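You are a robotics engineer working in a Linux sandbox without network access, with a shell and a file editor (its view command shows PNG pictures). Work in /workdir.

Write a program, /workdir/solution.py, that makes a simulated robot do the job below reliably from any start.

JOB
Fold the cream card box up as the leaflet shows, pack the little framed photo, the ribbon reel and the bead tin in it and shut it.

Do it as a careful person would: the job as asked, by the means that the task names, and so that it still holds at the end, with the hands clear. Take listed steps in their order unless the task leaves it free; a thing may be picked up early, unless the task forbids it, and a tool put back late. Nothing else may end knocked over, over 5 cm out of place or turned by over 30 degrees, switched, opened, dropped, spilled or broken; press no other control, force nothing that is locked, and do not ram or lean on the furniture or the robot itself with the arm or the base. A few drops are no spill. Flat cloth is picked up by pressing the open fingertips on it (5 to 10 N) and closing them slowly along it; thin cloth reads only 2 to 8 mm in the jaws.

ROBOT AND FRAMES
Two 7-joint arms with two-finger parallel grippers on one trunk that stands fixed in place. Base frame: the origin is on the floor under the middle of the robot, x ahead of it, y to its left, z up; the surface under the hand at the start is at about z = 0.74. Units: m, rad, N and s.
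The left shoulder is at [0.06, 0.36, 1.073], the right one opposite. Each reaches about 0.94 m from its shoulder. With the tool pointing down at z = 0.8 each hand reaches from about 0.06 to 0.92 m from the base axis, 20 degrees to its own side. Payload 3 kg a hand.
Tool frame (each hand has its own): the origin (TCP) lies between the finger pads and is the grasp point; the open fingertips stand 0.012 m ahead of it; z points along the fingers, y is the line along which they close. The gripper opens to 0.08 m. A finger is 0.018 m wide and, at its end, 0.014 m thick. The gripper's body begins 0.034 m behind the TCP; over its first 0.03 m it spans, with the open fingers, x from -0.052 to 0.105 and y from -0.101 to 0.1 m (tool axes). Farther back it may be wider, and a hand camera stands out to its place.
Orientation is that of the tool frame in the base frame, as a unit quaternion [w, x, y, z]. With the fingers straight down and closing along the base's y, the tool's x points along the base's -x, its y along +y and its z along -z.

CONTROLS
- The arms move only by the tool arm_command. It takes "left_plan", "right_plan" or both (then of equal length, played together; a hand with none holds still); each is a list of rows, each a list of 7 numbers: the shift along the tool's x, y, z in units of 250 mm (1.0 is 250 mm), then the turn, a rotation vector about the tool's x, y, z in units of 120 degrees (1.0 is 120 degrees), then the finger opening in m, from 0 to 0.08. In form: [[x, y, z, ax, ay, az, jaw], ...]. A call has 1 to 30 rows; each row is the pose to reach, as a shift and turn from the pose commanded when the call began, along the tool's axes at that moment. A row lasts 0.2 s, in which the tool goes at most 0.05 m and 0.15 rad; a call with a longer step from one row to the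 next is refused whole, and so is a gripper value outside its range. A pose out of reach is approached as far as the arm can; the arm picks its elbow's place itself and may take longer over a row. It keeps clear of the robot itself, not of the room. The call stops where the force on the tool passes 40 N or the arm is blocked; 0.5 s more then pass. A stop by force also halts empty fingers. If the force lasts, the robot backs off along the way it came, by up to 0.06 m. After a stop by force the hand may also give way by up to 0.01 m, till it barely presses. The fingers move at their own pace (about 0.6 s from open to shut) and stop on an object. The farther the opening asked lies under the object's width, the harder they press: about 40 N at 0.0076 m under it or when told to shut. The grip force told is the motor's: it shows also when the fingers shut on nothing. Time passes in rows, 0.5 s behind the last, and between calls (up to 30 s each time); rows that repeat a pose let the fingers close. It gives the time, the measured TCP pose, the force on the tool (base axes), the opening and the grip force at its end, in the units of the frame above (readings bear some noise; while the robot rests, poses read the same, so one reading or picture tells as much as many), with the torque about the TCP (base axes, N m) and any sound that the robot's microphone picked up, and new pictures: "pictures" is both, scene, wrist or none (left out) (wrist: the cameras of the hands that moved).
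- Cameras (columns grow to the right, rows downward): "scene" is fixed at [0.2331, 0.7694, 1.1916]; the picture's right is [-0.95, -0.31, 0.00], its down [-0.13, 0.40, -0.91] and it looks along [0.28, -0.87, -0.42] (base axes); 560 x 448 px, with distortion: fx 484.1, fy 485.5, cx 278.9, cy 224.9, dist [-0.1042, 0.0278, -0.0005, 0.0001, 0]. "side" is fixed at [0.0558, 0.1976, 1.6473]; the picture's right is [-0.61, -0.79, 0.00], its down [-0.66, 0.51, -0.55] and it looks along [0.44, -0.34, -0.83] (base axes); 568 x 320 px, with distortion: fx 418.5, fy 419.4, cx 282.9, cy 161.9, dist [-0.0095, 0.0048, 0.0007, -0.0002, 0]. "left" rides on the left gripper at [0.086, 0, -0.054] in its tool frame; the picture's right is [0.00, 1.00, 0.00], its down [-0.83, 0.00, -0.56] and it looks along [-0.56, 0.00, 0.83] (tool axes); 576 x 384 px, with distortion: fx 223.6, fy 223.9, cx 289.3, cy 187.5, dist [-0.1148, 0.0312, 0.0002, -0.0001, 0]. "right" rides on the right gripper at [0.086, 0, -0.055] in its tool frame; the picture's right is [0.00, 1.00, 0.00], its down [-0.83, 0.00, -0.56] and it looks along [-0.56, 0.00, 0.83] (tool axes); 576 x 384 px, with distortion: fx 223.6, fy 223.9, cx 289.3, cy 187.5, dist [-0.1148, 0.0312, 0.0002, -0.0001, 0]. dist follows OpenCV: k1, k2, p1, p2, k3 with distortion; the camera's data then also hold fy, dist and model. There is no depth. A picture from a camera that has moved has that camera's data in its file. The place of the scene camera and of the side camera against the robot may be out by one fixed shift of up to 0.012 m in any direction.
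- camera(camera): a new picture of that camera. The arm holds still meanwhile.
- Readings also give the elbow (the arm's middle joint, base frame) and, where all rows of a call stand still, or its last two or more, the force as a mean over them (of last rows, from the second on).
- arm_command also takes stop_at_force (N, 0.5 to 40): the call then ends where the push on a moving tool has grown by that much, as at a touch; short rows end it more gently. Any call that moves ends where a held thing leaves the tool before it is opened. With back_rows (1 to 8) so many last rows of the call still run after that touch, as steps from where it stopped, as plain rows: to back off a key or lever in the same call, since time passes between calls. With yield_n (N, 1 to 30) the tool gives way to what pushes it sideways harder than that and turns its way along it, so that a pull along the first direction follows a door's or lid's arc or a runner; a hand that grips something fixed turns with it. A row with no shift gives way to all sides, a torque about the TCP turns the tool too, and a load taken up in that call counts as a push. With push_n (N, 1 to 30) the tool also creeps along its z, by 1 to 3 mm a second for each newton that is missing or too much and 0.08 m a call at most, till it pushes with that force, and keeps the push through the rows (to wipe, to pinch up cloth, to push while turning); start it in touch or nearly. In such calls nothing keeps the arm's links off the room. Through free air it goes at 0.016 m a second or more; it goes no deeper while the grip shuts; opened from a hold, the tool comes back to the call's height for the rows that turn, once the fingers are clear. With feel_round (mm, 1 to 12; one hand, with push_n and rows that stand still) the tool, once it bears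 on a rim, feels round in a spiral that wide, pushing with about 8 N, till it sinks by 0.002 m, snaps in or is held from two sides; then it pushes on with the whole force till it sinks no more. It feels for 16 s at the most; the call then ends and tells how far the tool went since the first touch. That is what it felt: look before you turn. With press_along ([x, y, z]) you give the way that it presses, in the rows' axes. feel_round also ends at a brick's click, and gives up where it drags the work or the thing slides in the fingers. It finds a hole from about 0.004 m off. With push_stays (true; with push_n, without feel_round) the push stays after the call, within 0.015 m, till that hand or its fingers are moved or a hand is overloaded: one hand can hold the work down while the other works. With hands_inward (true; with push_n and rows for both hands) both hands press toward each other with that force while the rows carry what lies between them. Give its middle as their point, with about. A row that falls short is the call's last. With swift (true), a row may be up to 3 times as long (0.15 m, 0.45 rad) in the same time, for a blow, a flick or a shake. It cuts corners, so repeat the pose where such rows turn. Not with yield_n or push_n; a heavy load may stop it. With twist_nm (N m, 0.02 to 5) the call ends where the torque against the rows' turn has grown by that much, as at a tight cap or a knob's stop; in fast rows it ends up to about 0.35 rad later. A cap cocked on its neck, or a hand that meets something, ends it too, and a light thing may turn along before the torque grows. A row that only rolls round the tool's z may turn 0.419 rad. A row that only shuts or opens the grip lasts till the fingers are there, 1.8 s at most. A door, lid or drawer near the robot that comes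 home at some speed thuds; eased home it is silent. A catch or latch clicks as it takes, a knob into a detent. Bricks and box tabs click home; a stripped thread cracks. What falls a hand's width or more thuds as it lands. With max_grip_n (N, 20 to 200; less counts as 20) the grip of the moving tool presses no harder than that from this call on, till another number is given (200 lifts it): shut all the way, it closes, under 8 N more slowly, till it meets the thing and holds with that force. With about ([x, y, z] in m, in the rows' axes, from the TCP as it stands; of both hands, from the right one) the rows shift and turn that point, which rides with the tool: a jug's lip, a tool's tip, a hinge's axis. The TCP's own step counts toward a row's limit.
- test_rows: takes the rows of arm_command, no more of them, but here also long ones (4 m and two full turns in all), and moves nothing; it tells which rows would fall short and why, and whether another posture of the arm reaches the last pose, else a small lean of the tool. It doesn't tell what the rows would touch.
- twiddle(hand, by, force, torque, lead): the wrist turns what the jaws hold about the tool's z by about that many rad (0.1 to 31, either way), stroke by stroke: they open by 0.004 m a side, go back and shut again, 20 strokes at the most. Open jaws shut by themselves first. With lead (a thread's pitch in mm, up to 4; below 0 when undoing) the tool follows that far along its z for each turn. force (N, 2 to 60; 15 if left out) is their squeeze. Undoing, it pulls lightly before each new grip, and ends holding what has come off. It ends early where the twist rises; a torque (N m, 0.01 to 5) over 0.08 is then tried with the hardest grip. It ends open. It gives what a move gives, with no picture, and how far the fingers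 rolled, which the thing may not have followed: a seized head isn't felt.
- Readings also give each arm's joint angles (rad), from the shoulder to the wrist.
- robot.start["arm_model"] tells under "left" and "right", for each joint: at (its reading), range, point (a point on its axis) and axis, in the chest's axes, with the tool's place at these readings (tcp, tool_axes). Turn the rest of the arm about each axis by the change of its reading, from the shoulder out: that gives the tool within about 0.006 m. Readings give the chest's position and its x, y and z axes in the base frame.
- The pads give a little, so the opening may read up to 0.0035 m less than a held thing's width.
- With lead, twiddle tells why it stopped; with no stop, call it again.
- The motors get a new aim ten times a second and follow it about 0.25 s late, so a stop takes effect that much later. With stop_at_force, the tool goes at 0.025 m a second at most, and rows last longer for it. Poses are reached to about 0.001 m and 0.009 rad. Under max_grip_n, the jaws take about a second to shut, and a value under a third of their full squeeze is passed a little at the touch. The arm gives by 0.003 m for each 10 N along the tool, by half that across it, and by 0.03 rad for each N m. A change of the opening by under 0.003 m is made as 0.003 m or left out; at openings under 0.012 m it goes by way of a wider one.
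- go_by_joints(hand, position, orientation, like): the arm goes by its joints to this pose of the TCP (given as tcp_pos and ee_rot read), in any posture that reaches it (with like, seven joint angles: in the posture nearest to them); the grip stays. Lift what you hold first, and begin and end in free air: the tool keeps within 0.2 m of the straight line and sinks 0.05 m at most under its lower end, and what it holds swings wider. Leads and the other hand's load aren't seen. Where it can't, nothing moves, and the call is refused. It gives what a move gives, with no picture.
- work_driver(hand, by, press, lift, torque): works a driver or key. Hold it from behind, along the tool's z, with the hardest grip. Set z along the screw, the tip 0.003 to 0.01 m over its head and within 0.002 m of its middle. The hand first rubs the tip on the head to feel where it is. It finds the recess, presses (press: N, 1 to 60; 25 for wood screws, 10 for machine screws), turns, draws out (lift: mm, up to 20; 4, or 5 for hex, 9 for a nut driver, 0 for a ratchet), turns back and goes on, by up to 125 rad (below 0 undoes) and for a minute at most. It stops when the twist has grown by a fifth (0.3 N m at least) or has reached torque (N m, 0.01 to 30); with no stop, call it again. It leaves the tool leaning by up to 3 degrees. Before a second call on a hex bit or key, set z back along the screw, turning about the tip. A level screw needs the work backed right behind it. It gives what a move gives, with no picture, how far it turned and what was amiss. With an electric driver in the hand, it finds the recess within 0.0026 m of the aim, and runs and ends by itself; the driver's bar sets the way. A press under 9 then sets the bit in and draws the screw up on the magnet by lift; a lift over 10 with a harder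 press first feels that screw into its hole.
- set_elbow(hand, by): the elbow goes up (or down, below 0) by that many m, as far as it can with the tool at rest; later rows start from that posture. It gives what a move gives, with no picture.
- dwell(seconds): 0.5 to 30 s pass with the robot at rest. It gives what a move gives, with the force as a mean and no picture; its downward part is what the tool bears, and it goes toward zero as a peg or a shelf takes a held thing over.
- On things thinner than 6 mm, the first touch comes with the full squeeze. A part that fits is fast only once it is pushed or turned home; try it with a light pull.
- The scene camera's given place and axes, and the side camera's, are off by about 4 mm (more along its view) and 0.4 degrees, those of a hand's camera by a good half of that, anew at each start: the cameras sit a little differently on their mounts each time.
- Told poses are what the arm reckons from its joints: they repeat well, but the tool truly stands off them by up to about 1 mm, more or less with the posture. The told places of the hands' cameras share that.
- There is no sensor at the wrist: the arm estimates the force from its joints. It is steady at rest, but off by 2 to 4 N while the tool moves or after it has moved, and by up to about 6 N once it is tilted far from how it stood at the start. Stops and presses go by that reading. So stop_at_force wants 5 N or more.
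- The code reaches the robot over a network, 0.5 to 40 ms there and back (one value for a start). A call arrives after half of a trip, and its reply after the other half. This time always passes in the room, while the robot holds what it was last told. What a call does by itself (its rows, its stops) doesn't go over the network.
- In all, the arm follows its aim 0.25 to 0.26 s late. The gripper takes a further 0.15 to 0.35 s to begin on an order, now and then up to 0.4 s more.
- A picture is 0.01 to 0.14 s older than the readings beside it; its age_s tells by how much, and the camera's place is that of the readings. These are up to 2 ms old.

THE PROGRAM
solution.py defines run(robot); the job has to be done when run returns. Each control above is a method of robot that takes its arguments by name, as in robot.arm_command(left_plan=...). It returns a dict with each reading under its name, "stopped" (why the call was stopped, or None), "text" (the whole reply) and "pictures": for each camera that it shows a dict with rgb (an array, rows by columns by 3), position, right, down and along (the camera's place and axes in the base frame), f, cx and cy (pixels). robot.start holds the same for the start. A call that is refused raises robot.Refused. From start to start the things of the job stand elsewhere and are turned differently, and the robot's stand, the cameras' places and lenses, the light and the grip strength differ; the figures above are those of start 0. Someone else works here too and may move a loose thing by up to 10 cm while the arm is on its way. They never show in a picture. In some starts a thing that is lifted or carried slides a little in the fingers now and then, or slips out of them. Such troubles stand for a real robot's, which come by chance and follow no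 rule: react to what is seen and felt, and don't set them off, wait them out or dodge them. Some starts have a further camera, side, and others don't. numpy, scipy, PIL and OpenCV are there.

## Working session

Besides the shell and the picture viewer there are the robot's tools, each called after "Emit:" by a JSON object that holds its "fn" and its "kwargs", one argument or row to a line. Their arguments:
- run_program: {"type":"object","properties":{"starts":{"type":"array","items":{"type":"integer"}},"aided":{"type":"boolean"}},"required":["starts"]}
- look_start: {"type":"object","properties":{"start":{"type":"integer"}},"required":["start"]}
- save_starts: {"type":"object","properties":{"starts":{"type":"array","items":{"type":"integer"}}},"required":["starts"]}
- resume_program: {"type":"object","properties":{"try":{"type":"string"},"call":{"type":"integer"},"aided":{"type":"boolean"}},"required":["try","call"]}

Start 0 reads:
clock: 0.0
left_tcp_pos: [0.592, 0.1938, 1.0025]
left_ee_rot: [0.0, -0.001, 1.0, 0.0]
left_contact_force: [0.0, 0.0, 0.0]
left_moment: [0.0, 0.0, 0.0]
left_width: 0.0799
left_grasp_force: 0.1
left_joint angles: [0.201, 0.106, 0.105, 2.122, -0.014, 0.915, 0.314]
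left_elbow: [0.1711, 0.3292, 1.3789]
right_tcp_pos: [0.5961, -0.2216, 1.0299]
right_ee_rot: [0.0, 0.0, 1.0, 0.0]
right_contact_force: [0.0, 0.0, 0.0]
right_moment: [0.0, 0.0, 0.0]
right_width: 0.0799
right_grasp_force: 0.1
right_joint angles: [0.164, 0.061, 0.089, 2.105, -0.007, 0.977, 0.258]
right_elbow: [0.1591, -0.3358, 1.3832]
chest position: [-0.0001, -0.0, 1.0731]
chest axes: [[1.0, 0.0004, 0.0], [-0.0004, 1.0, 0.0], [0.0, 0.0, 1.0]]
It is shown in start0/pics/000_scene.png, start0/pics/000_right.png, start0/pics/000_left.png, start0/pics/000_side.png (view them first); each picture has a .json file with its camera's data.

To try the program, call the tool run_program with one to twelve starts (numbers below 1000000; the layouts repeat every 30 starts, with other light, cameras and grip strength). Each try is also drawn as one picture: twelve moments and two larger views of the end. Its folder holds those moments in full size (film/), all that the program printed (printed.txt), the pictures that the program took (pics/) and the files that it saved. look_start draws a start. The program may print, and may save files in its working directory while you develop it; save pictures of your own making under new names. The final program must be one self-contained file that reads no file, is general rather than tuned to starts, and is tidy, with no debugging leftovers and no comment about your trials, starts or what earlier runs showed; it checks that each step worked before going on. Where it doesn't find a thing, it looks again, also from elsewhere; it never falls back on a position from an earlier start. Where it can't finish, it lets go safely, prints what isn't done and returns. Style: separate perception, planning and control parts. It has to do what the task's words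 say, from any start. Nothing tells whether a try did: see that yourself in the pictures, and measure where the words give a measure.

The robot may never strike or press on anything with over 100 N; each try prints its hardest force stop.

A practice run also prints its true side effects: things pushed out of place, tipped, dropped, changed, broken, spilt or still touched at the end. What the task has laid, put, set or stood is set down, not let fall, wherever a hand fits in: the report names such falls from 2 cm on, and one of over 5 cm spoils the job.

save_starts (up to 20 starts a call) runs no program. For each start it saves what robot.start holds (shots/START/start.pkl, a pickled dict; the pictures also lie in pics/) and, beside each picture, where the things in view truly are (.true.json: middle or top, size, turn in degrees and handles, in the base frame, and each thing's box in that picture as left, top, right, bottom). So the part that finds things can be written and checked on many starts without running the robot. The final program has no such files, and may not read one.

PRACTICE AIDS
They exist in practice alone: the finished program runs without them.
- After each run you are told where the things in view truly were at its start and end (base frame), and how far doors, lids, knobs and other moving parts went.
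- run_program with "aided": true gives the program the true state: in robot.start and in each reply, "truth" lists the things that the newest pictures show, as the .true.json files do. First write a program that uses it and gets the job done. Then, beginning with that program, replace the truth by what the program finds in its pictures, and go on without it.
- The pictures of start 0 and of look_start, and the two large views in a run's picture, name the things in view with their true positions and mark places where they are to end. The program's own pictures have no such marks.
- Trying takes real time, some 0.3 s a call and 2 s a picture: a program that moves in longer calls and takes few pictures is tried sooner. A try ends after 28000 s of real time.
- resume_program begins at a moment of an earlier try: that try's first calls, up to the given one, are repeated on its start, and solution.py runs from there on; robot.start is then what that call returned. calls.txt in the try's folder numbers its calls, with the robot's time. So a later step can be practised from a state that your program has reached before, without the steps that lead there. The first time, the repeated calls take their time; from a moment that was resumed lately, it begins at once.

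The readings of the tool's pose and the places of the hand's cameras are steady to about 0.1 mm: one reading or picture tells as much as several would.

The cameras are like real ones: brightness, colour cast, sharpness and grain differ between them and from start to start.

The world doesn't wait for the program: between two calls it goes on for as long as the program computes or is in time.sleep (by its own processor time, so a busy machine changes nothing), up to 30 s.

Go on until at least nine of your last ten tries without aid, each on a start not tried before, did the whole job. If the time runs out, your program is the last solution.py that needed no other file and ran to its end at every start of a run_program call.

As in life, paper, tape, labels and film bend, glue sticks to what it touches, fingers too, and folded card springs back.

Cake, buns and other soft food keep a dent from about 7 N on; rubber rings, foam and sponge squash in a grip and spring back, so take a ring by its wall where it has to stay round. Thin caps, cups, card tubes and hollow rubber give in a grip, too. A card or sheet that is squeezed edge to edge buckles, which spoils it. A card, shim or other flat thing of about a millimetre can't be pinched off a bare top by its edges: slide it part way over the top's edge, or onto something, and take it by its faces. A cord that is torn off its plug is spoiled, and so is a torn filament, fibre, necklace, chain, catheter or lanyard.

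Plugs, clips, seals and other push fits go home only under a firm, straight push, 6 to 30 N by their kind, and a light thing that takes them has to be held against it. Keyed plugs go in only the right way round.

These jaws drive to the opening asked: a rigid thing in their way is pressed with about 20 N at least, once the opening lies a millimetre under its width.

```bash
cd /workdir; ls -laR . | head -60; nproc; free -g; python3 -c "import numpy, scipy, cv2, PIL; print(numpy.__version__, scipy.__version__, cv2.__version__, PIL.__version__)"; python3 --version; pip list 2>/dev/null
```

```text
.:
total 16
drwxr-xr-x  4 agent agent 4096 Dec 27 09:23 .
drwxr-xr-x 22 root  root  4096 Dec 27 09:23 ..
drwxr-xr-x  2 agent agent 4096 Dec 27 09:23 pics
drwxr-xr-x  3 agent agent 4096 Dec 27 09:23 start0

./pics:
total 8
drwxr-xr-x 2 agent agent 4096 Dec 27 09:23 .
drwxr-xr-x 4 agent agent 4096 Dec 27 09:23 ..

./start0:
total 12
drwxr-xr-x 3 agent agent 4096 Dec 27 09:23 .
drwxr-xr-x 4 agent agent 4096 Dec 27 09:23 ..
drwxr-xr-x 2 agent agent 4096 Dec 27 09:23 pics

./start0/pics:
total 1168
drwxr-xr-x 2 agent agent   4096 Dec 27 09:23 .
drwxr-xr-x 3 agent agent   4096 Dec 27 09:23 ..
-rw-r--r-- 1 agent agent    273 Jan  1  1970 000_left.json
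-rw-r--r-- 1 agent agent 280686 Jan  1  1970 000_left.png
-rw-r--r-- 1 agent agent    268 Jan  1  1970 000_right.json
-rw-r--r-- 1 agent agent 277695 Jan  1  1970 000_right.png
-rw-r--r-- 1 agent agent    278 Jan  1  1970 000_scene.json
-rw-r--r-- 1 agent agent 317775 Jan  1  1970 000_scene.png
-rw-r--r-- 1 agent agent    278 Jan  1  1970 000_side.json
-rw-r--r-- 1 agent agent 287001 Jan  1  1970 000_side.png
2
               total        used        free      shared  buff/cache   available
Mem:               3           0           3           0           0           3
Swap:              0           0           0
2.3.5 1.16.1 4.12.0 12.3.0
Python 3.13.15
```

View /workdir/start0/pics/000_scene.png

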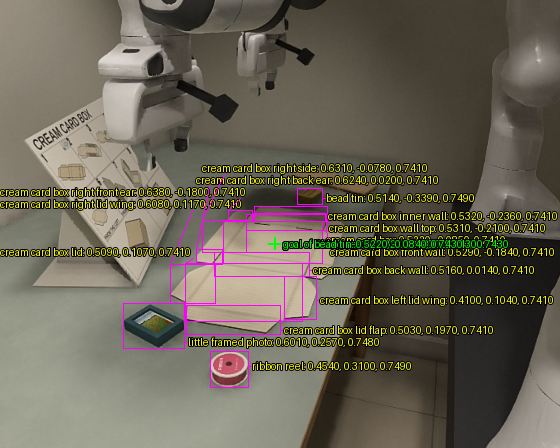

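View /workdir/start0/pics/000_right.png

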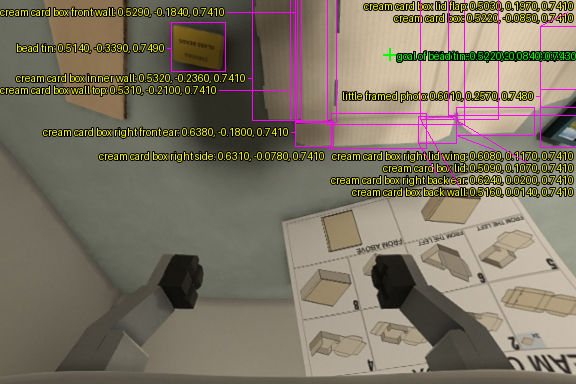

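View /workdir/start0/pics/000_left.png

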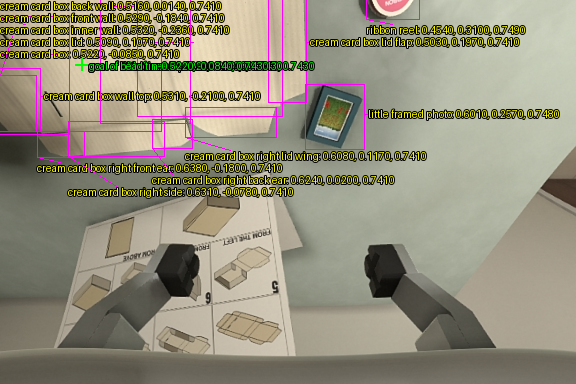

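View /workdir/start0/pics/000_side.png

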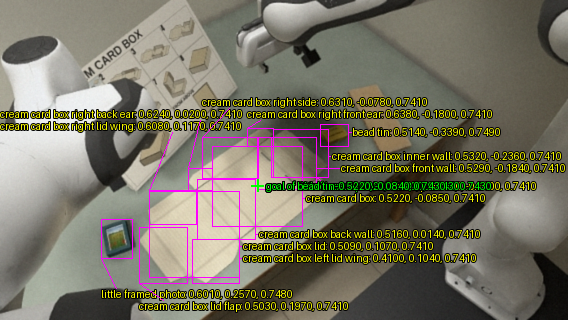

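Emit:
{"fn": "save_starts", "kwargs": {
  "starts": [0,1,2,3,4,5,6,7,8,9,10,11,12,13,14,15,16,17,18,19]
}}

```text
shots/0: start.pkl, pics/000_scene.true.json, pics/000_right.true.json, pics/000_left.true.json, pics/000_side.true.json
shots/1: start.pkl, pics/000_scene.true.json, pics/000_right.true.json, pics/000_left.true.json, pics/000_side.true.json
shots/2: start.pkl, pics/000_scene.true.json, pics/000_right.true.json, pics/000_left.true.json, pics/000_side.true.json
shots/3: start.pkl, pics/000_scene.true.json, pics/000_right.true.json, pics/000_left.true.json, pics/000_side.true.json
shots/4: start.pkl, pics/000_scene.true.json, pics/000_right.true.json, pics/000_left.true.json, pics/000_side.true.json
shots/5: start.pkl, pics/000_scene.true.json, pics/000_right.true.json, pics/000_left.true.json, pics/000_side.true.json
shots/6: start.pkl, pics/000_scene.true.json, pics/000_right.true.json, pics/000_left.true.json, pics/000_side.true.json
shots/7: start.pkl, pics/000_scene.true.json, pics/000_right.true.json, pics/000_left.true.json, pics/000_side.true.json
shots/8: start.pkl, pics/000_scene.true.json, pics/000_right.true.json, pics/000_left.true.json, pics/000_side.true.json
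shots/9: start.pkl, pics/000_scene.true.json, pics/000_right.true.json, pics/000_left.true.json, pics/000_side.true.json
shots/10: start.pkl, pics/000_scene.true.json, pics/000_right.true.json, pics/000_left.true.json, pics/000_side.true.json
shots/11: start.pkl, pics/000_scene.true.json, pics/000_right.true.json, pics/000_left.true.json, pics/000_side.true.json
shots/12: start.pkl, pics/000_scene.true.json, pics/000_right.true.json, pics/000_left.true.json, pics/000_side.true.json
shots/13: start.pkl, pics/000_scene.true.json, pics/000_right.true.json, pics/000_left.true.json, pics/000_side.true.json
shots/14: start.pkl, pics/000_scene.true.json, pics/000_right.true.json, pics/000_left.true.json, pics/000_side.true.json
shots/15: start.pkl, pics/000_scene.true.json, pics/000_right.true.json, pics/000_left.true.json, pics/000_side.true.json
shots/16: start.pkl, pics/000_scene.true.json, pics/000_right.true.json, pics/000_left.true.json, pics/000_side.true.json
shots/17: start.pkl, pics/000_scene.true.json, pics/000_right.true.json, pics/000_left.true.json, pics/000_side.true.json
shots/18: start.pkl, pics/000_scene.true.json, pics/000_right.true.json, pics/000_left.true.json, pics/000_side.true.json
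shots/19: start.pkl, pics/000_scene.true.json, pics/000_right.true.json, pics/000_left.true.json, pics/000_side.true.json
```

```bash
cd /workdir; cat start0/pics/*.json; ls -R shots | head -40; ls pics | head
```

```text
{"position": [0.5058, 0.1917, 1.0575], "right": [-0.0017, 1.0, 0.0001], "down": [0.8264, 0.0014, 0.5631], "along": [0.5631, 0.001, -0.8264], "f": 223.6, "cx": 289.3, "cy": 187.5, "fy": 223.9, "dist": [-0.1148, 0.0312, 0.0002, -0.0001, 0], "model": "radial", "age_s": 0.116}{"position": [0.5103, -0.22, 1.0843], "right": [0.001, 1.0, 0.0006], "down": [0.8265, -0.0011, 0.563], "along": [0.563, -0.0, -0.8265], "f": 223.6, "cx": 289.3, "cy": 187.5, "fy": 223.9, "dist": [-0.1148, 0.0312, 0.0002, -0.0001, 0], "model": "radial", "age_s": 0.096}{"position": [0.2331, 0.7694, 1.1916], "right": [-0.9517, -0.3069, 0.0], "down": [-0.1276, 0.3957, -0.9095], "along": [0.2791, -0.8656, -0.4157], "f": 484.1, "cx": 278.9, "cy": 224.9, "fy": 485.5, "dist": [-0.1042, 0.0278, -0.0005, 0.0001, 0], "model": "radial", "age_s": 0.092}{"position": [0.0558, 0.1976, 1.6473], "right": [-0.6134, -0.7897, 0.0], "down": [-0.6573, 0.5105, -0.5544], "along": [0.4378, -0.3401, -0.8323], "f": 418.5, "cx": 282.9, "cy": 161.9, "fy": 419.4, "dist": [-0.0095, 0.0048, 0.0007, -0.0002, 0], "model": "radial", "age_s": 0.099}shots:
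0
1
10
11
12
13
14
15
16
17
18
19
2
3
4
5
6
7
8
9

shots/0:
pics
start.pkl

shots/0/pics:
000_left.json
000_left.png
000_left.true.json
000_right.json
000_right.png
000_right.true.json
000_scene.json
000_scene.png
000_scene.true.json
000_side.json
000_side.png
000_side.true.json
```

Emit:
{"fn": "save_starts", "kwargs": {
  "starts": [20,21,22,23,24,25,26,27,28,29]
}}

```text
shots/20: start.pkl, pics/000_scene.true.json, pics/000_right.true.json, pics/000_left.true.json, pics/000_side.true.json
shots/21: start.pkl, pics/000_scene.true.json, pics/000_right.true.json, pics/000_left.true.json, pics/000_side.true.json
shots/22: start.pkl, pics/000_scene.true.json, pics/000_right.true.json, pics/000_left.true.json, pics/000_side.true.json
shots/23: start.pkl, pics/000_scene.true.json, pics/000_right.true.json, pics/000_left.true.json, pics/000_side.true.json
shots/24: start.pkl, pics/000_scene.true.json, pics/000_right.true.json, pics/000_left.true.json, pics/000_side.true.json
shots/25: start.pkl, pics/000_scene.true.json, pics/000_right.true.json, pics/000_left.true.json, pics/000_side.true.json
shots/26: start.pkl, pics/000_scene.true.json, pics/000_right.true.json, pics/000_left.true.json, pics/000_side.true.json
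shots/27: start.pkl, pics/000_scene.true.json, pics/000_right.true.json, pics/000_left.true.json, pics/000_side.true.json
shots/28: start.pkl, pics/000_scene.true.json, pics/000_right.true.json, pics/000_left.true.json, pics/000_side.true.json
shots/29: start.pkl, pics/000_scene.true.json, pics/000_right.true.json, pics/000_left.true.json, pics/000_side.true.json
```

```bash
cd /workdir; cat shots/0/pics/000_side.true.json; echo; python3 -c "
import pickle,pprint
d=pickle.load(open('shots/0/start.pkl','rb'))
for k,v in d.items():
    if k=='pictures':
        for c,p in v.items(): print(c,{a:(b if a!='rgb' else b.shape) for a,b in p.items()})
    else: print(k,':',v)
"
```

```text
{"time_s": 0.0, "things": [{"name": "cream card box", "centre": [0.522, -0.085, 0.741], "size": [0.173, 0.153, 0.003], "yaw": 4.0, "tilt": 0, "foot_top_z": [0.74, 0.743], "box": [212, 146, 302, 226]}, {"name": "little framed photo", "centre": [0.601, 0.257, 0.748], "size": [0.054, 0.074, 0.017], "yaw": -106.0, "tilt": 0, "foot_top_z": [0.74, 0.757], "box": [101, 219, 132, 258]}, {"name": "cream card box inside", "top": [0.522, -0.084, 0.743], "size": [0.146, 0.116], "yaw": 4.0}, {"name": "ribbon reel", "centre": [0.454, 0.31, 0.749], "size": [0.05, 0.05, 0.018], "yaw": -71.0, "tilt": 0, "foot_top_z": [0.74, 0.758]}, {"name": "bead tin", "centre": [0.514, -0.339, 0.749], "size": [0.062, 0.042, 0.018], "yaw": -103.0, "tilt": 0, "foot_top_z": [0.74, 0.758], "box": [320, 124, 348, 146]}, {"name": "cream card box right lid wing", "centre": [0.608, 0.117, 0.741], "handles": [[0.619, 0.128, 0.741]], "moves": "turns", "axis": [0.07, -1.0, 0.0], "pivot": [0.591, 0.113, 0.741], "now": 0.0, "shut_open": [90.0, 0.0], "box": [149, 190, 196, 224]}, {"name": "cream card box lid flap", "centre": [0.503, 0.197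, 0.741], "handles": [[0.503, 0.208, 0.741]], "moves": "turns", "axis": [1.0, 0.07, 0.0], "pivot": [0.505, 0.179, 0.741], "now": 0.0, "shut_open": [90.0, 0.0], "box": [139, 227, 187, 283]}, {"name": "cream card box lid", "centre": [0.509, 0.107, 0.741], "moves": "turns", "axis": [1.0, 0.07, 0.0], "pivot": [0.514, 0.036, 0.741], "now": 0.0, "shut_open": [90.0, 0.0], "box": [149, 191, 239, 277]}, {"name": "cream card box right front ear", "centre": [0.638, -0.18, 0.741], "handles": [[0.635, -0.202, 0.741]], "moves": "turns", "axis": [-1.0, -0.07, 0.0], "pivot": [0.637, -0.151, 0.741], "now": -0.0, "shut_open": [90.0, 0.0], "box": [247, 128, 273, 146]}, {"name": "cream card box inner wall", "centre": [0.532, -0.236, 0.741], "handles": [[0.533, -0.25, 0.741]], "moves": "turns", "axis": [-1.0, -0.07, 0.0], "pivot": [0.531, -0.213, 0.741], "now": 0.0, "shut_open": [90.0, 0.0], "box": [273, 129, 328, 177]}, {"name": "cream card box wall top", "centre": [0.531, -0.21, 0.741], "moves": "turns", "axis": [-1.0, -0.07, 0.0], "pivot": [0.53, -0.207, 0.741], "now": -0.0, "shut_open": [90.0, 0.0], "box": [271, 137, 316, 177]}, {"name": "cream card box front wall", "centre": [0.529, -0.184, 0.741], "moves": "turns", "axis": [-1.0, -0.07, 0.0], "pivot": [0.527, -0.162, 0.741], "now": -0.0, "shut_open": [90.0, 0.0], "box": [258, 137, 316, 189]}, {"name": "cream card box right back ear", "centre": [0.624, 0.02, 0.741], "handles": [[0.619, 0.039, 0.741]], "moves": "turns", "axis": [1.0, 0.07, 0.0], "pivot": [0.627, -0.005, 0.741], "now": 0.0, "shut_open": [90.0, 0.0], "box": [188, 168, 212, 190]}, {"name": "cream card box right side", "centre": [0.631, -0.078, 0.741], "moves": "turns", "axis": [0.07, -1.0, 0.0], "pivot": [0.609, -0.08, 0.741], "now": 0.0, "shut_open": [90.0, 0.0], "box": [202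, 137, 257, 178]}, {"name": "cream card box back wall", "centre": [0.516, 0.014, 0.741], "moves": "turns", "axis": [1.0, 0.07, 0.0], "pivot": [0.517, -0.009, 0.741], "now": -0.0, "shut_open": [90.0, 0.0], "box": [197, 179, 255, 239]}, {"name": "cream card box left lid wing", "centre": [0.41, 0.104, 0.741], "handles": [[0.398, 0.113, 0.741]], "moves": "turns", "axis": [-0.07, 1.0, 0.0], "pivot": [0.428, 0.102, 0.741], "now": 0.0, "shut_open": [90.0, 0.0], "box": [192, 239, 239, 283]}]}
stopped : None
text : clock: 0.0
left_tcp_pos: [0.592, 0.1938, 1.0025]
left_ee_rot: [0.0, -0.001, 1.0, 0.0]
left_contact_force: [0.0, 0.0, 0.0]
left_moment: [0.0, 0.0, 0.0]
left_width: 0.0799
left_grasp_force: 0.1
left_joint angles: [0.201, 0.106, 0.105, 2.122, -0.014, 0.915, 0.314]
left_elbow: [0.1711, 0.3292, 1.3789]
right_tcp_pos: [0.5961, -0.2216, 1.0299]
right_ee_rot: [0.0, 0.0, 1.0, 0.0]
right_contact_force: [0.0, 0.0, 0.0]
right_moment: [0.0, 0.0, 0.0]
right_width: 0.0799
right_grasp_force: 0.1
right_joint angles: [0.164, 0.061, 0.089, 2.105, -0.007, 0.977, 0.258]
right_elbow: [0.1591, -0.3358, 1.3832]
chest position: [-0.0001, -0.0, 1.0731]
chest axes: [[1.0, 0.0004, 0.0], [-0.0004, 1.0, 0.0], [0.0, 0.0, 1.0]]
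clock : 0.0
left_tcp_pos : [0.592, 0.1938, 1.0025]
left_ee_rot : [0.0, -0.001, 1.0, 0.0]
left_contact_force : [0.0, 0.0, 0.0]
left_moment : [0.0, 0.0, 0.0]
left_width : 0.0799
left_grasp_force : 0.1
left_joint angles : [0.201, 0.106, 0.105, 2.122, -0.014, 0.915, 0.314]
left_elbow : [0.1711, 0.3292, 1.3789]
right_tcp_pos : [0.5961, -0.2216, 1.0299]
right_ee_rot : [0.0, 0.0, 1.0, 0.0]
right_contact_force : [0.0, 0.0, 0.0]
right_moment : [0.0, 0.0, 0.0]
right_width : 0.0799
right_grasp_force : 0.1
right_joint angles : [0.164, 0.061, 0.089, 2.105, -0.007, 0.977, 0.258]
right_elbow : [0.1591, -0.3358, 1.3832]
chest position : [-0.0001, -0.0, 1.0731]
chest axes : [[1.0, 0.0004, 0.0], [-0.0004, 1.0, 0.0], [0.0, 0.0, 1.0]]
scene {'position': array([0.2331, 0.7694, 1.1916]), 'right': array([-0.9517, -0.3069,  0.    ]), 'down': array([-0.1276,  0.3957, -0.9095]), 'along': array([ 0.2791, -0.8656, -0.4157]), 'f': 484.1, 'cx': 278.9, 'cy': 224.9, 'fy': 485.5, 'dist': array([-1.042e-01,  2.780e-02, -5.000e-04,  1.000e-04,  0.000e+00]), 'model': 'radial', 'age_s': 0.092, 'rgb': (448, 560, 3)}
right {'position': array([ 0.5103, -0.22  ,  1.0843]), 'right': array([1.e-03, 1.e+00, 6.e-04]), 'down': array([ 0.8265, -0.0011,  0.563 ]), 'along': array([ 0.563 , -0.    , -0.8265]), 'f': 223.6, 'cx': 289.3, 'cy': 187.5, 'fy': 223.9, 'dist': array([-1.148e-01,  3.120e-02,  2.000e-04, -1.000e-04,  0.000e+00]), 'model': 'radial', 'age_s': 0.096, 'rgb': (384, 576, 3)}
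left {'position': array([0.5058, 0.1917, 1.0575]), 'right': array([-1.7e-03,  1.0e+00,  1.0e-04]), 'down': array([0.8264, 0.0014, 0.5631]), 'along': array([ 0.5631,  0.001 , -0.8264]), 'f': 223.6, 'cx': 289.3, 'cy': 187.5, 'fy': 223.9, 'dist': array([-1.148e-01,  3.120e-02,  2.000e-04, -1.000e-04,  0.000e+00]), 'model': 'radial', 'age_s': 0.116, 'rgb': (384, 576, 3)}
side {'position': array([0.0558, 0.1976, 1.6473]), 'right': array([-0.6134, -0.7897,  0.    ]), 'down': array([-0.6573,  0.5105, -0.5544]), 'along': array([ 0.4378, -0.3401, -0.8323]), 'f': 418.5, 'cx': 282.9, 'cy': 161.9, 'fy': 419.4, 'dist': array([-0.0095,  0.0048,  0.0007, -0.0002,  0.    ]), 'model': 'radial', 'age_s': 0.099, 'rgb': (320, 568, 3)}
arm_model : {'left': {'at': [0.20071, 0.10577, 0.10437, 2.12197, -0.01361, 0.91473, 0.31433], 'range': [[-2.86234, 2.86234], [-1.72788, 1.72788], [-2.86234, 2.86234], [0.10472, 3.03687], [-2.86234, 2.86234], [-0.57596, 3.12414], [-3.64774, 2.07694]], 'point': [[0.06, 0.36, 0.0], [0.06, 0.36, 0.0], [0.0927, 0.3533, 0.3142], [0.1709, 0.3287, 0.3056], [0.5086, 0.2206, 0.1366], [0.5086, 0.2206, 0.1366], [0.5923, 0.1935, 0.0296]], 'axis': [[0.0, 0.0, -1.0], [0.1994, 0.9799, 0.0], [-0.1034, 0.021, -0.9944], [0.2999, 0.9539, -0.011], [-0.7538, 0.244, 0.6102], [0.3078, 0.9515, -0.0002], [0.0002, 0.0001, 1.0]], 'slides': [False, False, False, False, False, False, False], 'tcp': [0.5923, 0.1934, -0.0704], 'tool_axes': [[-1.0, -0.0014, 0.0002], [-0.0014, 1.0, -0.0001], [-0.0002, -0.0001, -1.0]]}, 'right': {'at': [0.16371, 0.06021, 0.08988, 2.10487, -0.00611, 0.97738, 0.25761], 'range': [[-2.86234, 2.86234], [-1.72788, 1.72788], [-2.86234, 2.86234], [0.10472, 3.03687], [-2.86234, 2.86234], [-0.57596, 3.12414], [-3.64774, 2.07694]], 'point': [[0.06, -0.36, 0.0], [0.06, -0.36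, 0.0], [0.0788, -0.3569, 0.3154], [0.1585, -0.3362, 0.3105], [0.511, -0.2441, 0.1639], [0.511, -0.2441, 0.1639], [0.5961, -0.2218, 0.0569]], 'axis': [[0.0, 0.0, 1.0], [-0.1629, 0.9866, 0.0], [0.0594, 0.0098, 0.9982], [-0.2506, 0.9681, 0.0054], [0.8015, 0.2106, -0.5597], [-0.254, 0.9672, 0.0003], [-0.0006, 0.0002, -1.0]], 'slides': [False, False, False, False, False, False, False], 'tcp': [0.596, -0.2218, -0.0431], 'tool_axes': [[-1.0, 0.0009, 0.0006], [0.0009, 1.0, 0.0002], [-0.0006, 0.0002, -1.0]]}}
```

View /workdir/shots/0/pics/000_side.png

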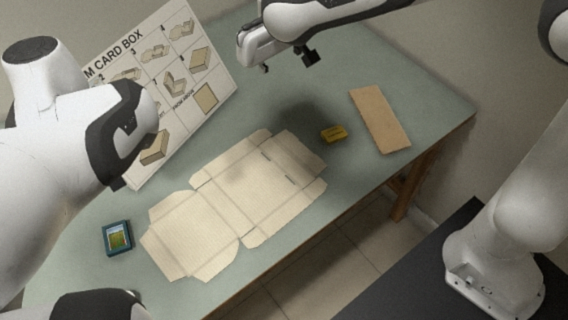

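```bash
cd /workdir; mkdir -p dev out; cat > dev/mont.py <<'EOF'
import sys, glob
from PIL import Image, ImageDraw
def mont(files, out, cols=3, w=None, labels=None):
    ims=[Image.open(f).convert('RGB') for f in files]
    if w: ims=[i.resize((w,int(i.height*w/i.width)),Image.LANCZOS) for i in ims]
    W=max(i.width for i in ims);H=max(i.height for i in ims)
    rows=(len(ims)+cols-1)//cols
    M=Image.new('RGB',(W*cols,H*rows))
    d=ImageDraw.Draw(M)
    for k,i in enumerate(ims):
        M.paste(i,((k%cols)*W,(k//cols)*H))
        d.text(((k%cols)*W+3,(k//cols)*H+3),labels[k] if labels else files[k][-28:],fill=(255,255,0))
    M.save(out)
if __name__=='__main__':
    out=sys.argv[1];cols=int(sys.argv[2]);w=int(sys.argv[3])
    mont(sys.argv[4:],out,cols,w or None)
EOF
python3 dev/mont.py out/m1.png 5 400 $(for i in $(seq 0 14); do echo shots/$i/pics/000_scene.png; done)
python3 dev/mont.py out/m2.png 5 400 $(for i in $(seq 15 29); do echo shots/$i/pics/000_scene.png; done)
python3 - <<'EOF'
import json,glob,pickle
for s in range(30):
    T={}
    for f in glob.glob(f'shots/{s}/pics/*.true.json'):
        for t in json.load(open(f))['things']: T.setdefault(t['name'],t)
    d=pickle.load(open(f'shots/{s}/start.pkl','rb'))
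    b=T['cream card box']
    print(s,list(d['pictures']),b['centre'],b['size'],b['yaw'],T['cream card box inside']['size'])
    for n in T:
        if not n.startswith('cream'): print('     ',n,T[n]['centre'],T[n]['size'],T[n]['yaw'])
EOF
```

```text
0 ['scene', 'right', 'left', 'side'] [0.522, -0.085, 0.741] [0.173, 0.153, 0.003] 4.0 [0.146, 0.116]
      little framed photo [0.601, 0.257, 0.748] [0.054, 0.074, 0.017] -106.0
      ribbon reel [0.454, 0.31, 0.749] [0.05, 0.05, 0.018] -71.0
      bead tin [0.514, -0.339, 0.749] [0.062, 0.042, 0.018] -103.0
1 ['scene', 'right', 'left', 'side'] [0.676, 0.089, 0.741] [0.173, 0.153, 0.003] 173.0 [0.146, 0.116]
      little framed photo [0.755, 0.33, 0.748] [0.054, 0.074, 0.017] -103.0
      ribbon reel [0.641, 0.355, 0.749] [0.05, 0.05, 0.018] -68.0
      bead tin [0.67, -0.274, 0.749] [0.062, 0.042, 0.018] -80.0
2 ['scene', 'right', 'left', 'side'] [0.609, -0.003, 0.741] [0.173, 0.153, 0.003] 153.0 [0.146, 0.116]
      little framed photo [0.708, 0.222, 0.748] [0.054, 0.074, 0.017] -86.0
      ribbon reel [0.562, 0.257, 0.749] [0.05, 0.05, 0.018] -70.0
      bead tin [0.6, -0.403, 0.749] [0.062, 0.042, 0.018] -76.0
3 ['scene', 'right', 'left', 'side'] [0.627, 0.125, 0.741] [0.173, 0.153, 0.003] 175.0 [0.146, 0.116]
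      little framed photo [0.738, 0.387, 0.748] [0.054, 0.074, 0.017] -107.0
      ribbon reel [0.592, 0.349, 0.749] [0.05, 0.05, 0.018] -89.0
      bead tin [0.646, -0.232, 0.749] [0.062, 0.042, 0.018] -72.0
4 ['scene', 'right', 'left', 'side'] [0.609, 0.097, 0.741] [0.173, 0.153, 0.003] 167.0 [0.146, 0.116]
      little framed photo [0.737, 0.325, 0.748] [0.054, 0.074, 0.017] -92.0
      ribbon reel [0.577, 0.332, 0.749] [0.05, 0.05, 0.018] -89.0
      bead tin [0.612, -0.283, 0.749] [0.062, 0.042, 0.018] -105.0
5 ['scene', 'right', 'left', 'side'] [0.512, -0.013, 0.741] [0.173, 0.153, 0.003] -177.0 [0.146, 0.116]
      little framed photo [0.645, 0.23, 0.748] [0.054, 0.074, 0.017] -71.0
      ribbon reel [0.509, 0.235, 0.749] [0.05, 0.05, 0.018] -103.0
      bead tin [0.553, -0.365, 0.749] [0.062, 0.042, 0.018] -85.0
6 ['scene', 'right', 'left', 'side'] [0.535, -0.015, 0.741] [0.173, 0.153, 0.003] 177.0 [0.146, 0.116]
      little framed photo [0.599, 0.239, 0.748] [0.054, 0.074, 0.017] -127.0
      ribbon reel [0.501, 0.258, 0.749] [0.05, 0.05, 0.018] -103.0
      bead tin [0.53, -0.399, 0.749] [0.062, 0.042, 0.018] -87.0
7 ['scene', 'right', 'left', 'side'] [0.496, 0.051, 0.741] [0.173, 0.153, 0.003] -169.0 [0.146, 0.116]
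      little framed photo [0.597, 0.273, 0.748] [0.054, 0.074, 0.017] -109.0
      ribbon reel [0.396, 0.273, 0.749] [0.05, 0.05, 0.018] -64.0
      bead tin [0.478, -0.349, 0.749] [0.062, 0.042, 0.018] -82.0
      gift box leaflet [0.748, -0.115, 0.873] [0.42, 0.193, 0.265] -84.0
8 ['scene', 'right', 'left', 'side'] [0.543, 0.101, 0.741] [0.173, 0.153, 0.003] 168.0 [0.146, 0.116]
      little framed photo [0.593, 0.353, 0.748] [0.054, 0.074, 0.017] -87.0
      ribbon reel [0.447, 0.344, 0.749] [0.05, 0.05, 0.018] -88.0
      bead tin [0.542, -0.287, 0.749] [0.062, 0.042, 0.018] -97.0
      gift box leaflet [0.806, -0.06, 0.873] [0.42, 0.193, 0.265] -105.0
9 ['scene', 'right', 'left', 'side'] [0.62, 0.025, 0.741] [0.173, 0.153, 0.003] 179.0 [0.146, 0.116]
      little framed photo [0.667, 0.307, 0.748] [0.054, 0.074, 0.017] -74.0
      ribbon reel [0.53, 0.287, 0.749] [0.05, 0.05, 0.018] -102.0
      bead tin [0.608, -0.348, 0.749] [0.062, 0.042, 0.018] -75.0
10 ['scene', 'right', 'left', 'side'] [0.6, 0.047, 0.741] [0.173, 0.153, 0.003] -166.0 [0.146, 0.116]
      little framed photo [0.678, 0.302, 0.748] [0.054, 0.074, 0.017] -98.0
      ribbon reel [0.523, 0.307, 0.749] [0.05, 0.05, 0.018] -113.0
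      bead tin [0.595, -0.333, 0.749] [0.062, 0.042, 0.018] -113.0
11 ['scene', 'right', 'left', 'side'] [0.474, 0.035, 0.741] [0.173, 0.153, 0.003] -170.0 [0.146, 0.116]
      little framed photo [0.576, 0.297, 0.748] [0.054, 0.074, 0.017] -83.0
      ribbon reel [0.399, 0.306, 0.749] [0.05, 0.05, 0.018] -79.0
      bead tin [0.478, -0.336, 0.749] [0.062, 0.042, 0.018] -67.0
      gift box leaflet [0.803, -0.064, 0.873] [0.42, 0.193, 0.265] -77.0
12 ['scene', 'right', 'left', 'side'] [0.61, 0.067, 0.741] [0.173, 0.153, 0.003] -158.0 [0.146, 0.116]
      little framed photo [0.718, 0.311, 0.748] [0.054, 0.074, 0.017] -87.0
      ribbon reel [0.566, 0.34, 0.749] [0.05, 0.05, 0.018] -103.0
      bead tin [0.649, -0.274, 0.749] [0.062, 0.042, 0.018] -71.0
13 ['scene', 'right', 'left', 'side'] [0.673, 0.026, 0.741] [0.173, 0.153, 0.003] 8.0 [0.146, 0.116]
      little framed photo [0.779, 0.359, 0.748] [0.054, 0.074, 0.017] -108.0
      ribbon reel [0.6, 0.403, 0.749] [0.05, 0.05, 0.018] -95.0
      bead tin [0.669, -0.225, 0.749] [0.062, 0.042, 0.018] -77.0
      cardboard base [0.641, -0.364, 0.745] [0.106, 0.238, 0.01] 75.0
14 ['scene', 'right', 'left', 'side'] [0.722, 0.093, 0.741] [0.173, 0.153, 0.003] 143.0 [0.146, 0.116]
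      little framed photo [0.769, 0.367, 0.748] [0.054, 0.074, 0.017] -88.0
      ribbon reel [0.64, 0.305, 0.749] [0.05, 0.05, 0.018] -92.0
      bead tin [0.665, -0.295, 0.749] [0.062, 0.042, 0.018] -57.0
15 ['scene', 'right', 'left', 'side'] [0.602, -0.087, 0.741] [0.173, 0.153, 0.003] 2.0 [0.146, 0.116]
      little framed photo [0.738, 0.277, 0.748] [0.054, 0.074, 0.017] -82.0
      ribbon reel [0.59, 0.284, 0.749] [0.05, 0.05, 0.018] -97.0
      bead tin [0.634, -0.335, 0.749] [0.062, 0.042, 0.018] -109.0
16 ['scene', 'right', 'left', 'side'] [0.616, 0.028, 0.741] [0.173, 0.153, 0.003] -160.0 [0.146, 0.116]
      little framed photo [0.708, 0.255, 0.748] [0.054, 0.074, 0.017] -109.0
      ribbon reel [0.59, 0.292, 0.749] [0.05, 0.05, 0.018] -67.0
      bead tin [0.638, -0.343, 0.749] [0.062, 0.042, 0.018] -100.0
17 ['scene', 'right', 'left', 'side'] [0.509, 0.038, 0.741] [0.173, 0.153, 0.003] -170.0 [0.146, 0.116]
      little framed photo [0.58, 0.319, 0.748] [0.054, 0.074, 0.017] -68.0
      ribbon reel [0.437, 0.266, 0.749] [0.05, 0.05, 0.018] -73.0
      bead tin [0.463, -0.336, 0.749] [0.062, 0.042, 0.018] -78.0
18 ['scene', 'right', 'left', 'side'] [0.517, 0.07, 0.741] [0.173, 0.153, 0.003] -158.0 [0.146, 0.116]
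      little framed photo [0.604, 0.315, 0.748] [0.054, 0.074, 0.017] -101.0
      ribbon reel [0.486, 0.345, 0.749] [0.05, 0.05, 0.018] -109.0
      bead tin [0.542, -0.277, 0.749] [0.062, 0.042, 0.018] -123.0
19 ['scene', 'right', 'left', 'side'] [0.62, -0.137, 0.741] [0.173, 0.153, 0.003] -26.0 [0.146, 0.116]
      little framed photo [0.702, 0.27, 0.748] [0.054, 0.074, 0.017] -70.0
      ribbon reel [0.604, 0.203, 0.749] [0.05, 0.05, 0.018] -104.0
      bead tin [0.617, -0.391, 0.749] [0.062, 0.042, 0.018] -75.0
      cardboard base [0.689, -0.524, 0.745] [0.106, 0.238, 0.01] 104.0
20 ['scene', 'right', 'left', 'side'] [0.517, 0.086, 0.741] [0.173, 0.153, 0.003] 176.0 [0.146, 0.116]
      little framed photo [0.622, 0.358, 0.748] [0.054, 0.074, 0.017] -110.0
      ribbon reel [0.463, 0.337, 0.749] [0.05, 0.05, 0.018] -101.0
      bead tin [0.56, -0.27, 0.749] [0.062, 0.042, 0.018] -74.0
21 ['scene', 'right', 'left', 'side'] [0.633, 0.129, 0.741] [0.173, 0.153, 0.003] -169.0 [0.146, 0.116]
      little framed photo [0.744, 0.376, 0.748] [0.054, 0.074, 0.017] -105.0
      ribbon reel [0.565, 0.366, 0.749] [0.05, 0.05, 0.018] -121.0
      bead tin [0.66, -0.257, 0.749] [0.062, 0.042, 0.018] -79.0
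22 ['scene', 'right', 'left', 'side'] [0.618, -0.02, 0.741] [0.173, 0.153, 0.003] -141.0 [0.146, 0.116]
      little framed photo [0.707, 0.216, 0.748] [0.054, 0.074, 0.017] -107.0
      ribbon reel [0.588, 0.208, 0.749] [0.05, 0.05, 0.018] -70.0
      bead tin [0.602, -0.366, 0.749] [0.062, 0.042, 0.018] -85.0
23 ['scene', 'right', 'left', 'side'] [0.581, 0.071, 0.741] [0.173, 0.153, 0.003] -179.0 [0.146, 0.116]
      little framed photo [0.641, 0.312, 0.748] [0.054, 0.074, 0.017] -57.0
      ribbon reel [0.498, 0.357, 0.749] [0.05, 0.05, 0.018] -94.0
      bead tin [0.554, -0.293, 0.749] [0.062, 0.042, 0.018] -89.0
      gift box leaflet [0.813, -0.071, 0.873] [0.42, 0.193, 0.265] -97.0
24 ['scene', 'right', 'left', 'side'] [0.641, 0.036, 0.741] [0.173, 0.153, 0.003] 154.0 [0.146, 0.116]
      little framed photo [0.73, 0.315, 0.748] [0.054, 0.074, 0.017] -93.0
      ribbon reel [0.585, 0.292, 0.749] [0.05, 0.05, 0.018] -80.0
      bead tin [0.612, -0.324, 0.749] [0.062, 0.042, 0.018] -71.0
25 ['scene', 'right', 'left', 'side'] [0.712, 0.019, 0.741] [0.173, 0.153, 0.003] -167.0 [0.146, 0.116]
      little framed photo [0.789, 0.295, 0.748] [0.054, 0.074, 0.017] -106.0
      ribbon reel [0.661, 0.241, 0.749] [0.05, 0.05, 0.018] -60.0
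      bead tin [0.693, -0.351, 0.749] [0.062, 0.042, 0.018] -86.0
      cardboard base [0.661, -0.485, 0.745] [0.106, 0.238, 0.01] 74.0
26 ['scene', 'right', 'left', 'side'] [0.716, 0.087, 0.741] [0.173, 0.153, 0.003] -172.0 [0.146, 0.116]
      little framed photo [0.741, 0.344, 0.748] [0.054, 0.074, 0.017] -96.0
      ribbon reel [0.625, 0.359, 0.749] [0.05, 0.05, 0.018] -87.0
      bead tin [0.705, -0.29, 0.749] [0.062, 0.042, 0.018] -76.0
      cardboard base [0.719, -0.435, 0.745] [0.106, 0.238, 0.01] 110.0
27 ['scene', 'right', 'left', 'side'] [0.471, -0.179, 0.741] [0.173, 0.153, 0.003] -18.0 [0.146, 0.116]
      little framed photo [0.597, 0.177, 0.748] [0.054, 0.074, 0.017] -64.0
      ribbon reel [0.48, 0.178, 0.749] [0.05, 0.05, 0.018] -83.0
      bead tin [0.553, -0.449, 0.749] [0.062, 0.042, 0.018] -67.0
28 ['scene', 'right', 'left', 'side'] [0.567, 0.0, 0.741] [0.173, 0.153, 0.003] -173.0 [0.146, 0.116]
      little framed photo [0.612, 0.251, 0.748] [0.054, 0.074, 0.017] -79.0
      ribbon reel [0.484, 0.223, 0.749] [0.05, 0.05, 0.018] -106.0
      bead tin [0.511, -0.396, 0.749] [0.062, 0.042, 0.018] -103.0
      gift box leaflet [0.855, -0.116, 0.873] [0.42, 0.193, 0.265] -102.0
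29 ['scene', 'right', 'left', 'side'] [0.565, -0.057, 0.741] [0.173, 0.153, 0.003] -178.0 [0.146, 0.116]
      little framed photo [0.652, 0.184, 0.748] [0.054, 0.074, 0.017] -81.0
      ribbon reel [0.543, 0.192, 0.749] [0.05, 0.05, 0.018] -81.0
      bead tin [0.596, -0.421, 0.749] [0.062, 0.042, 0.018] -76.0
```

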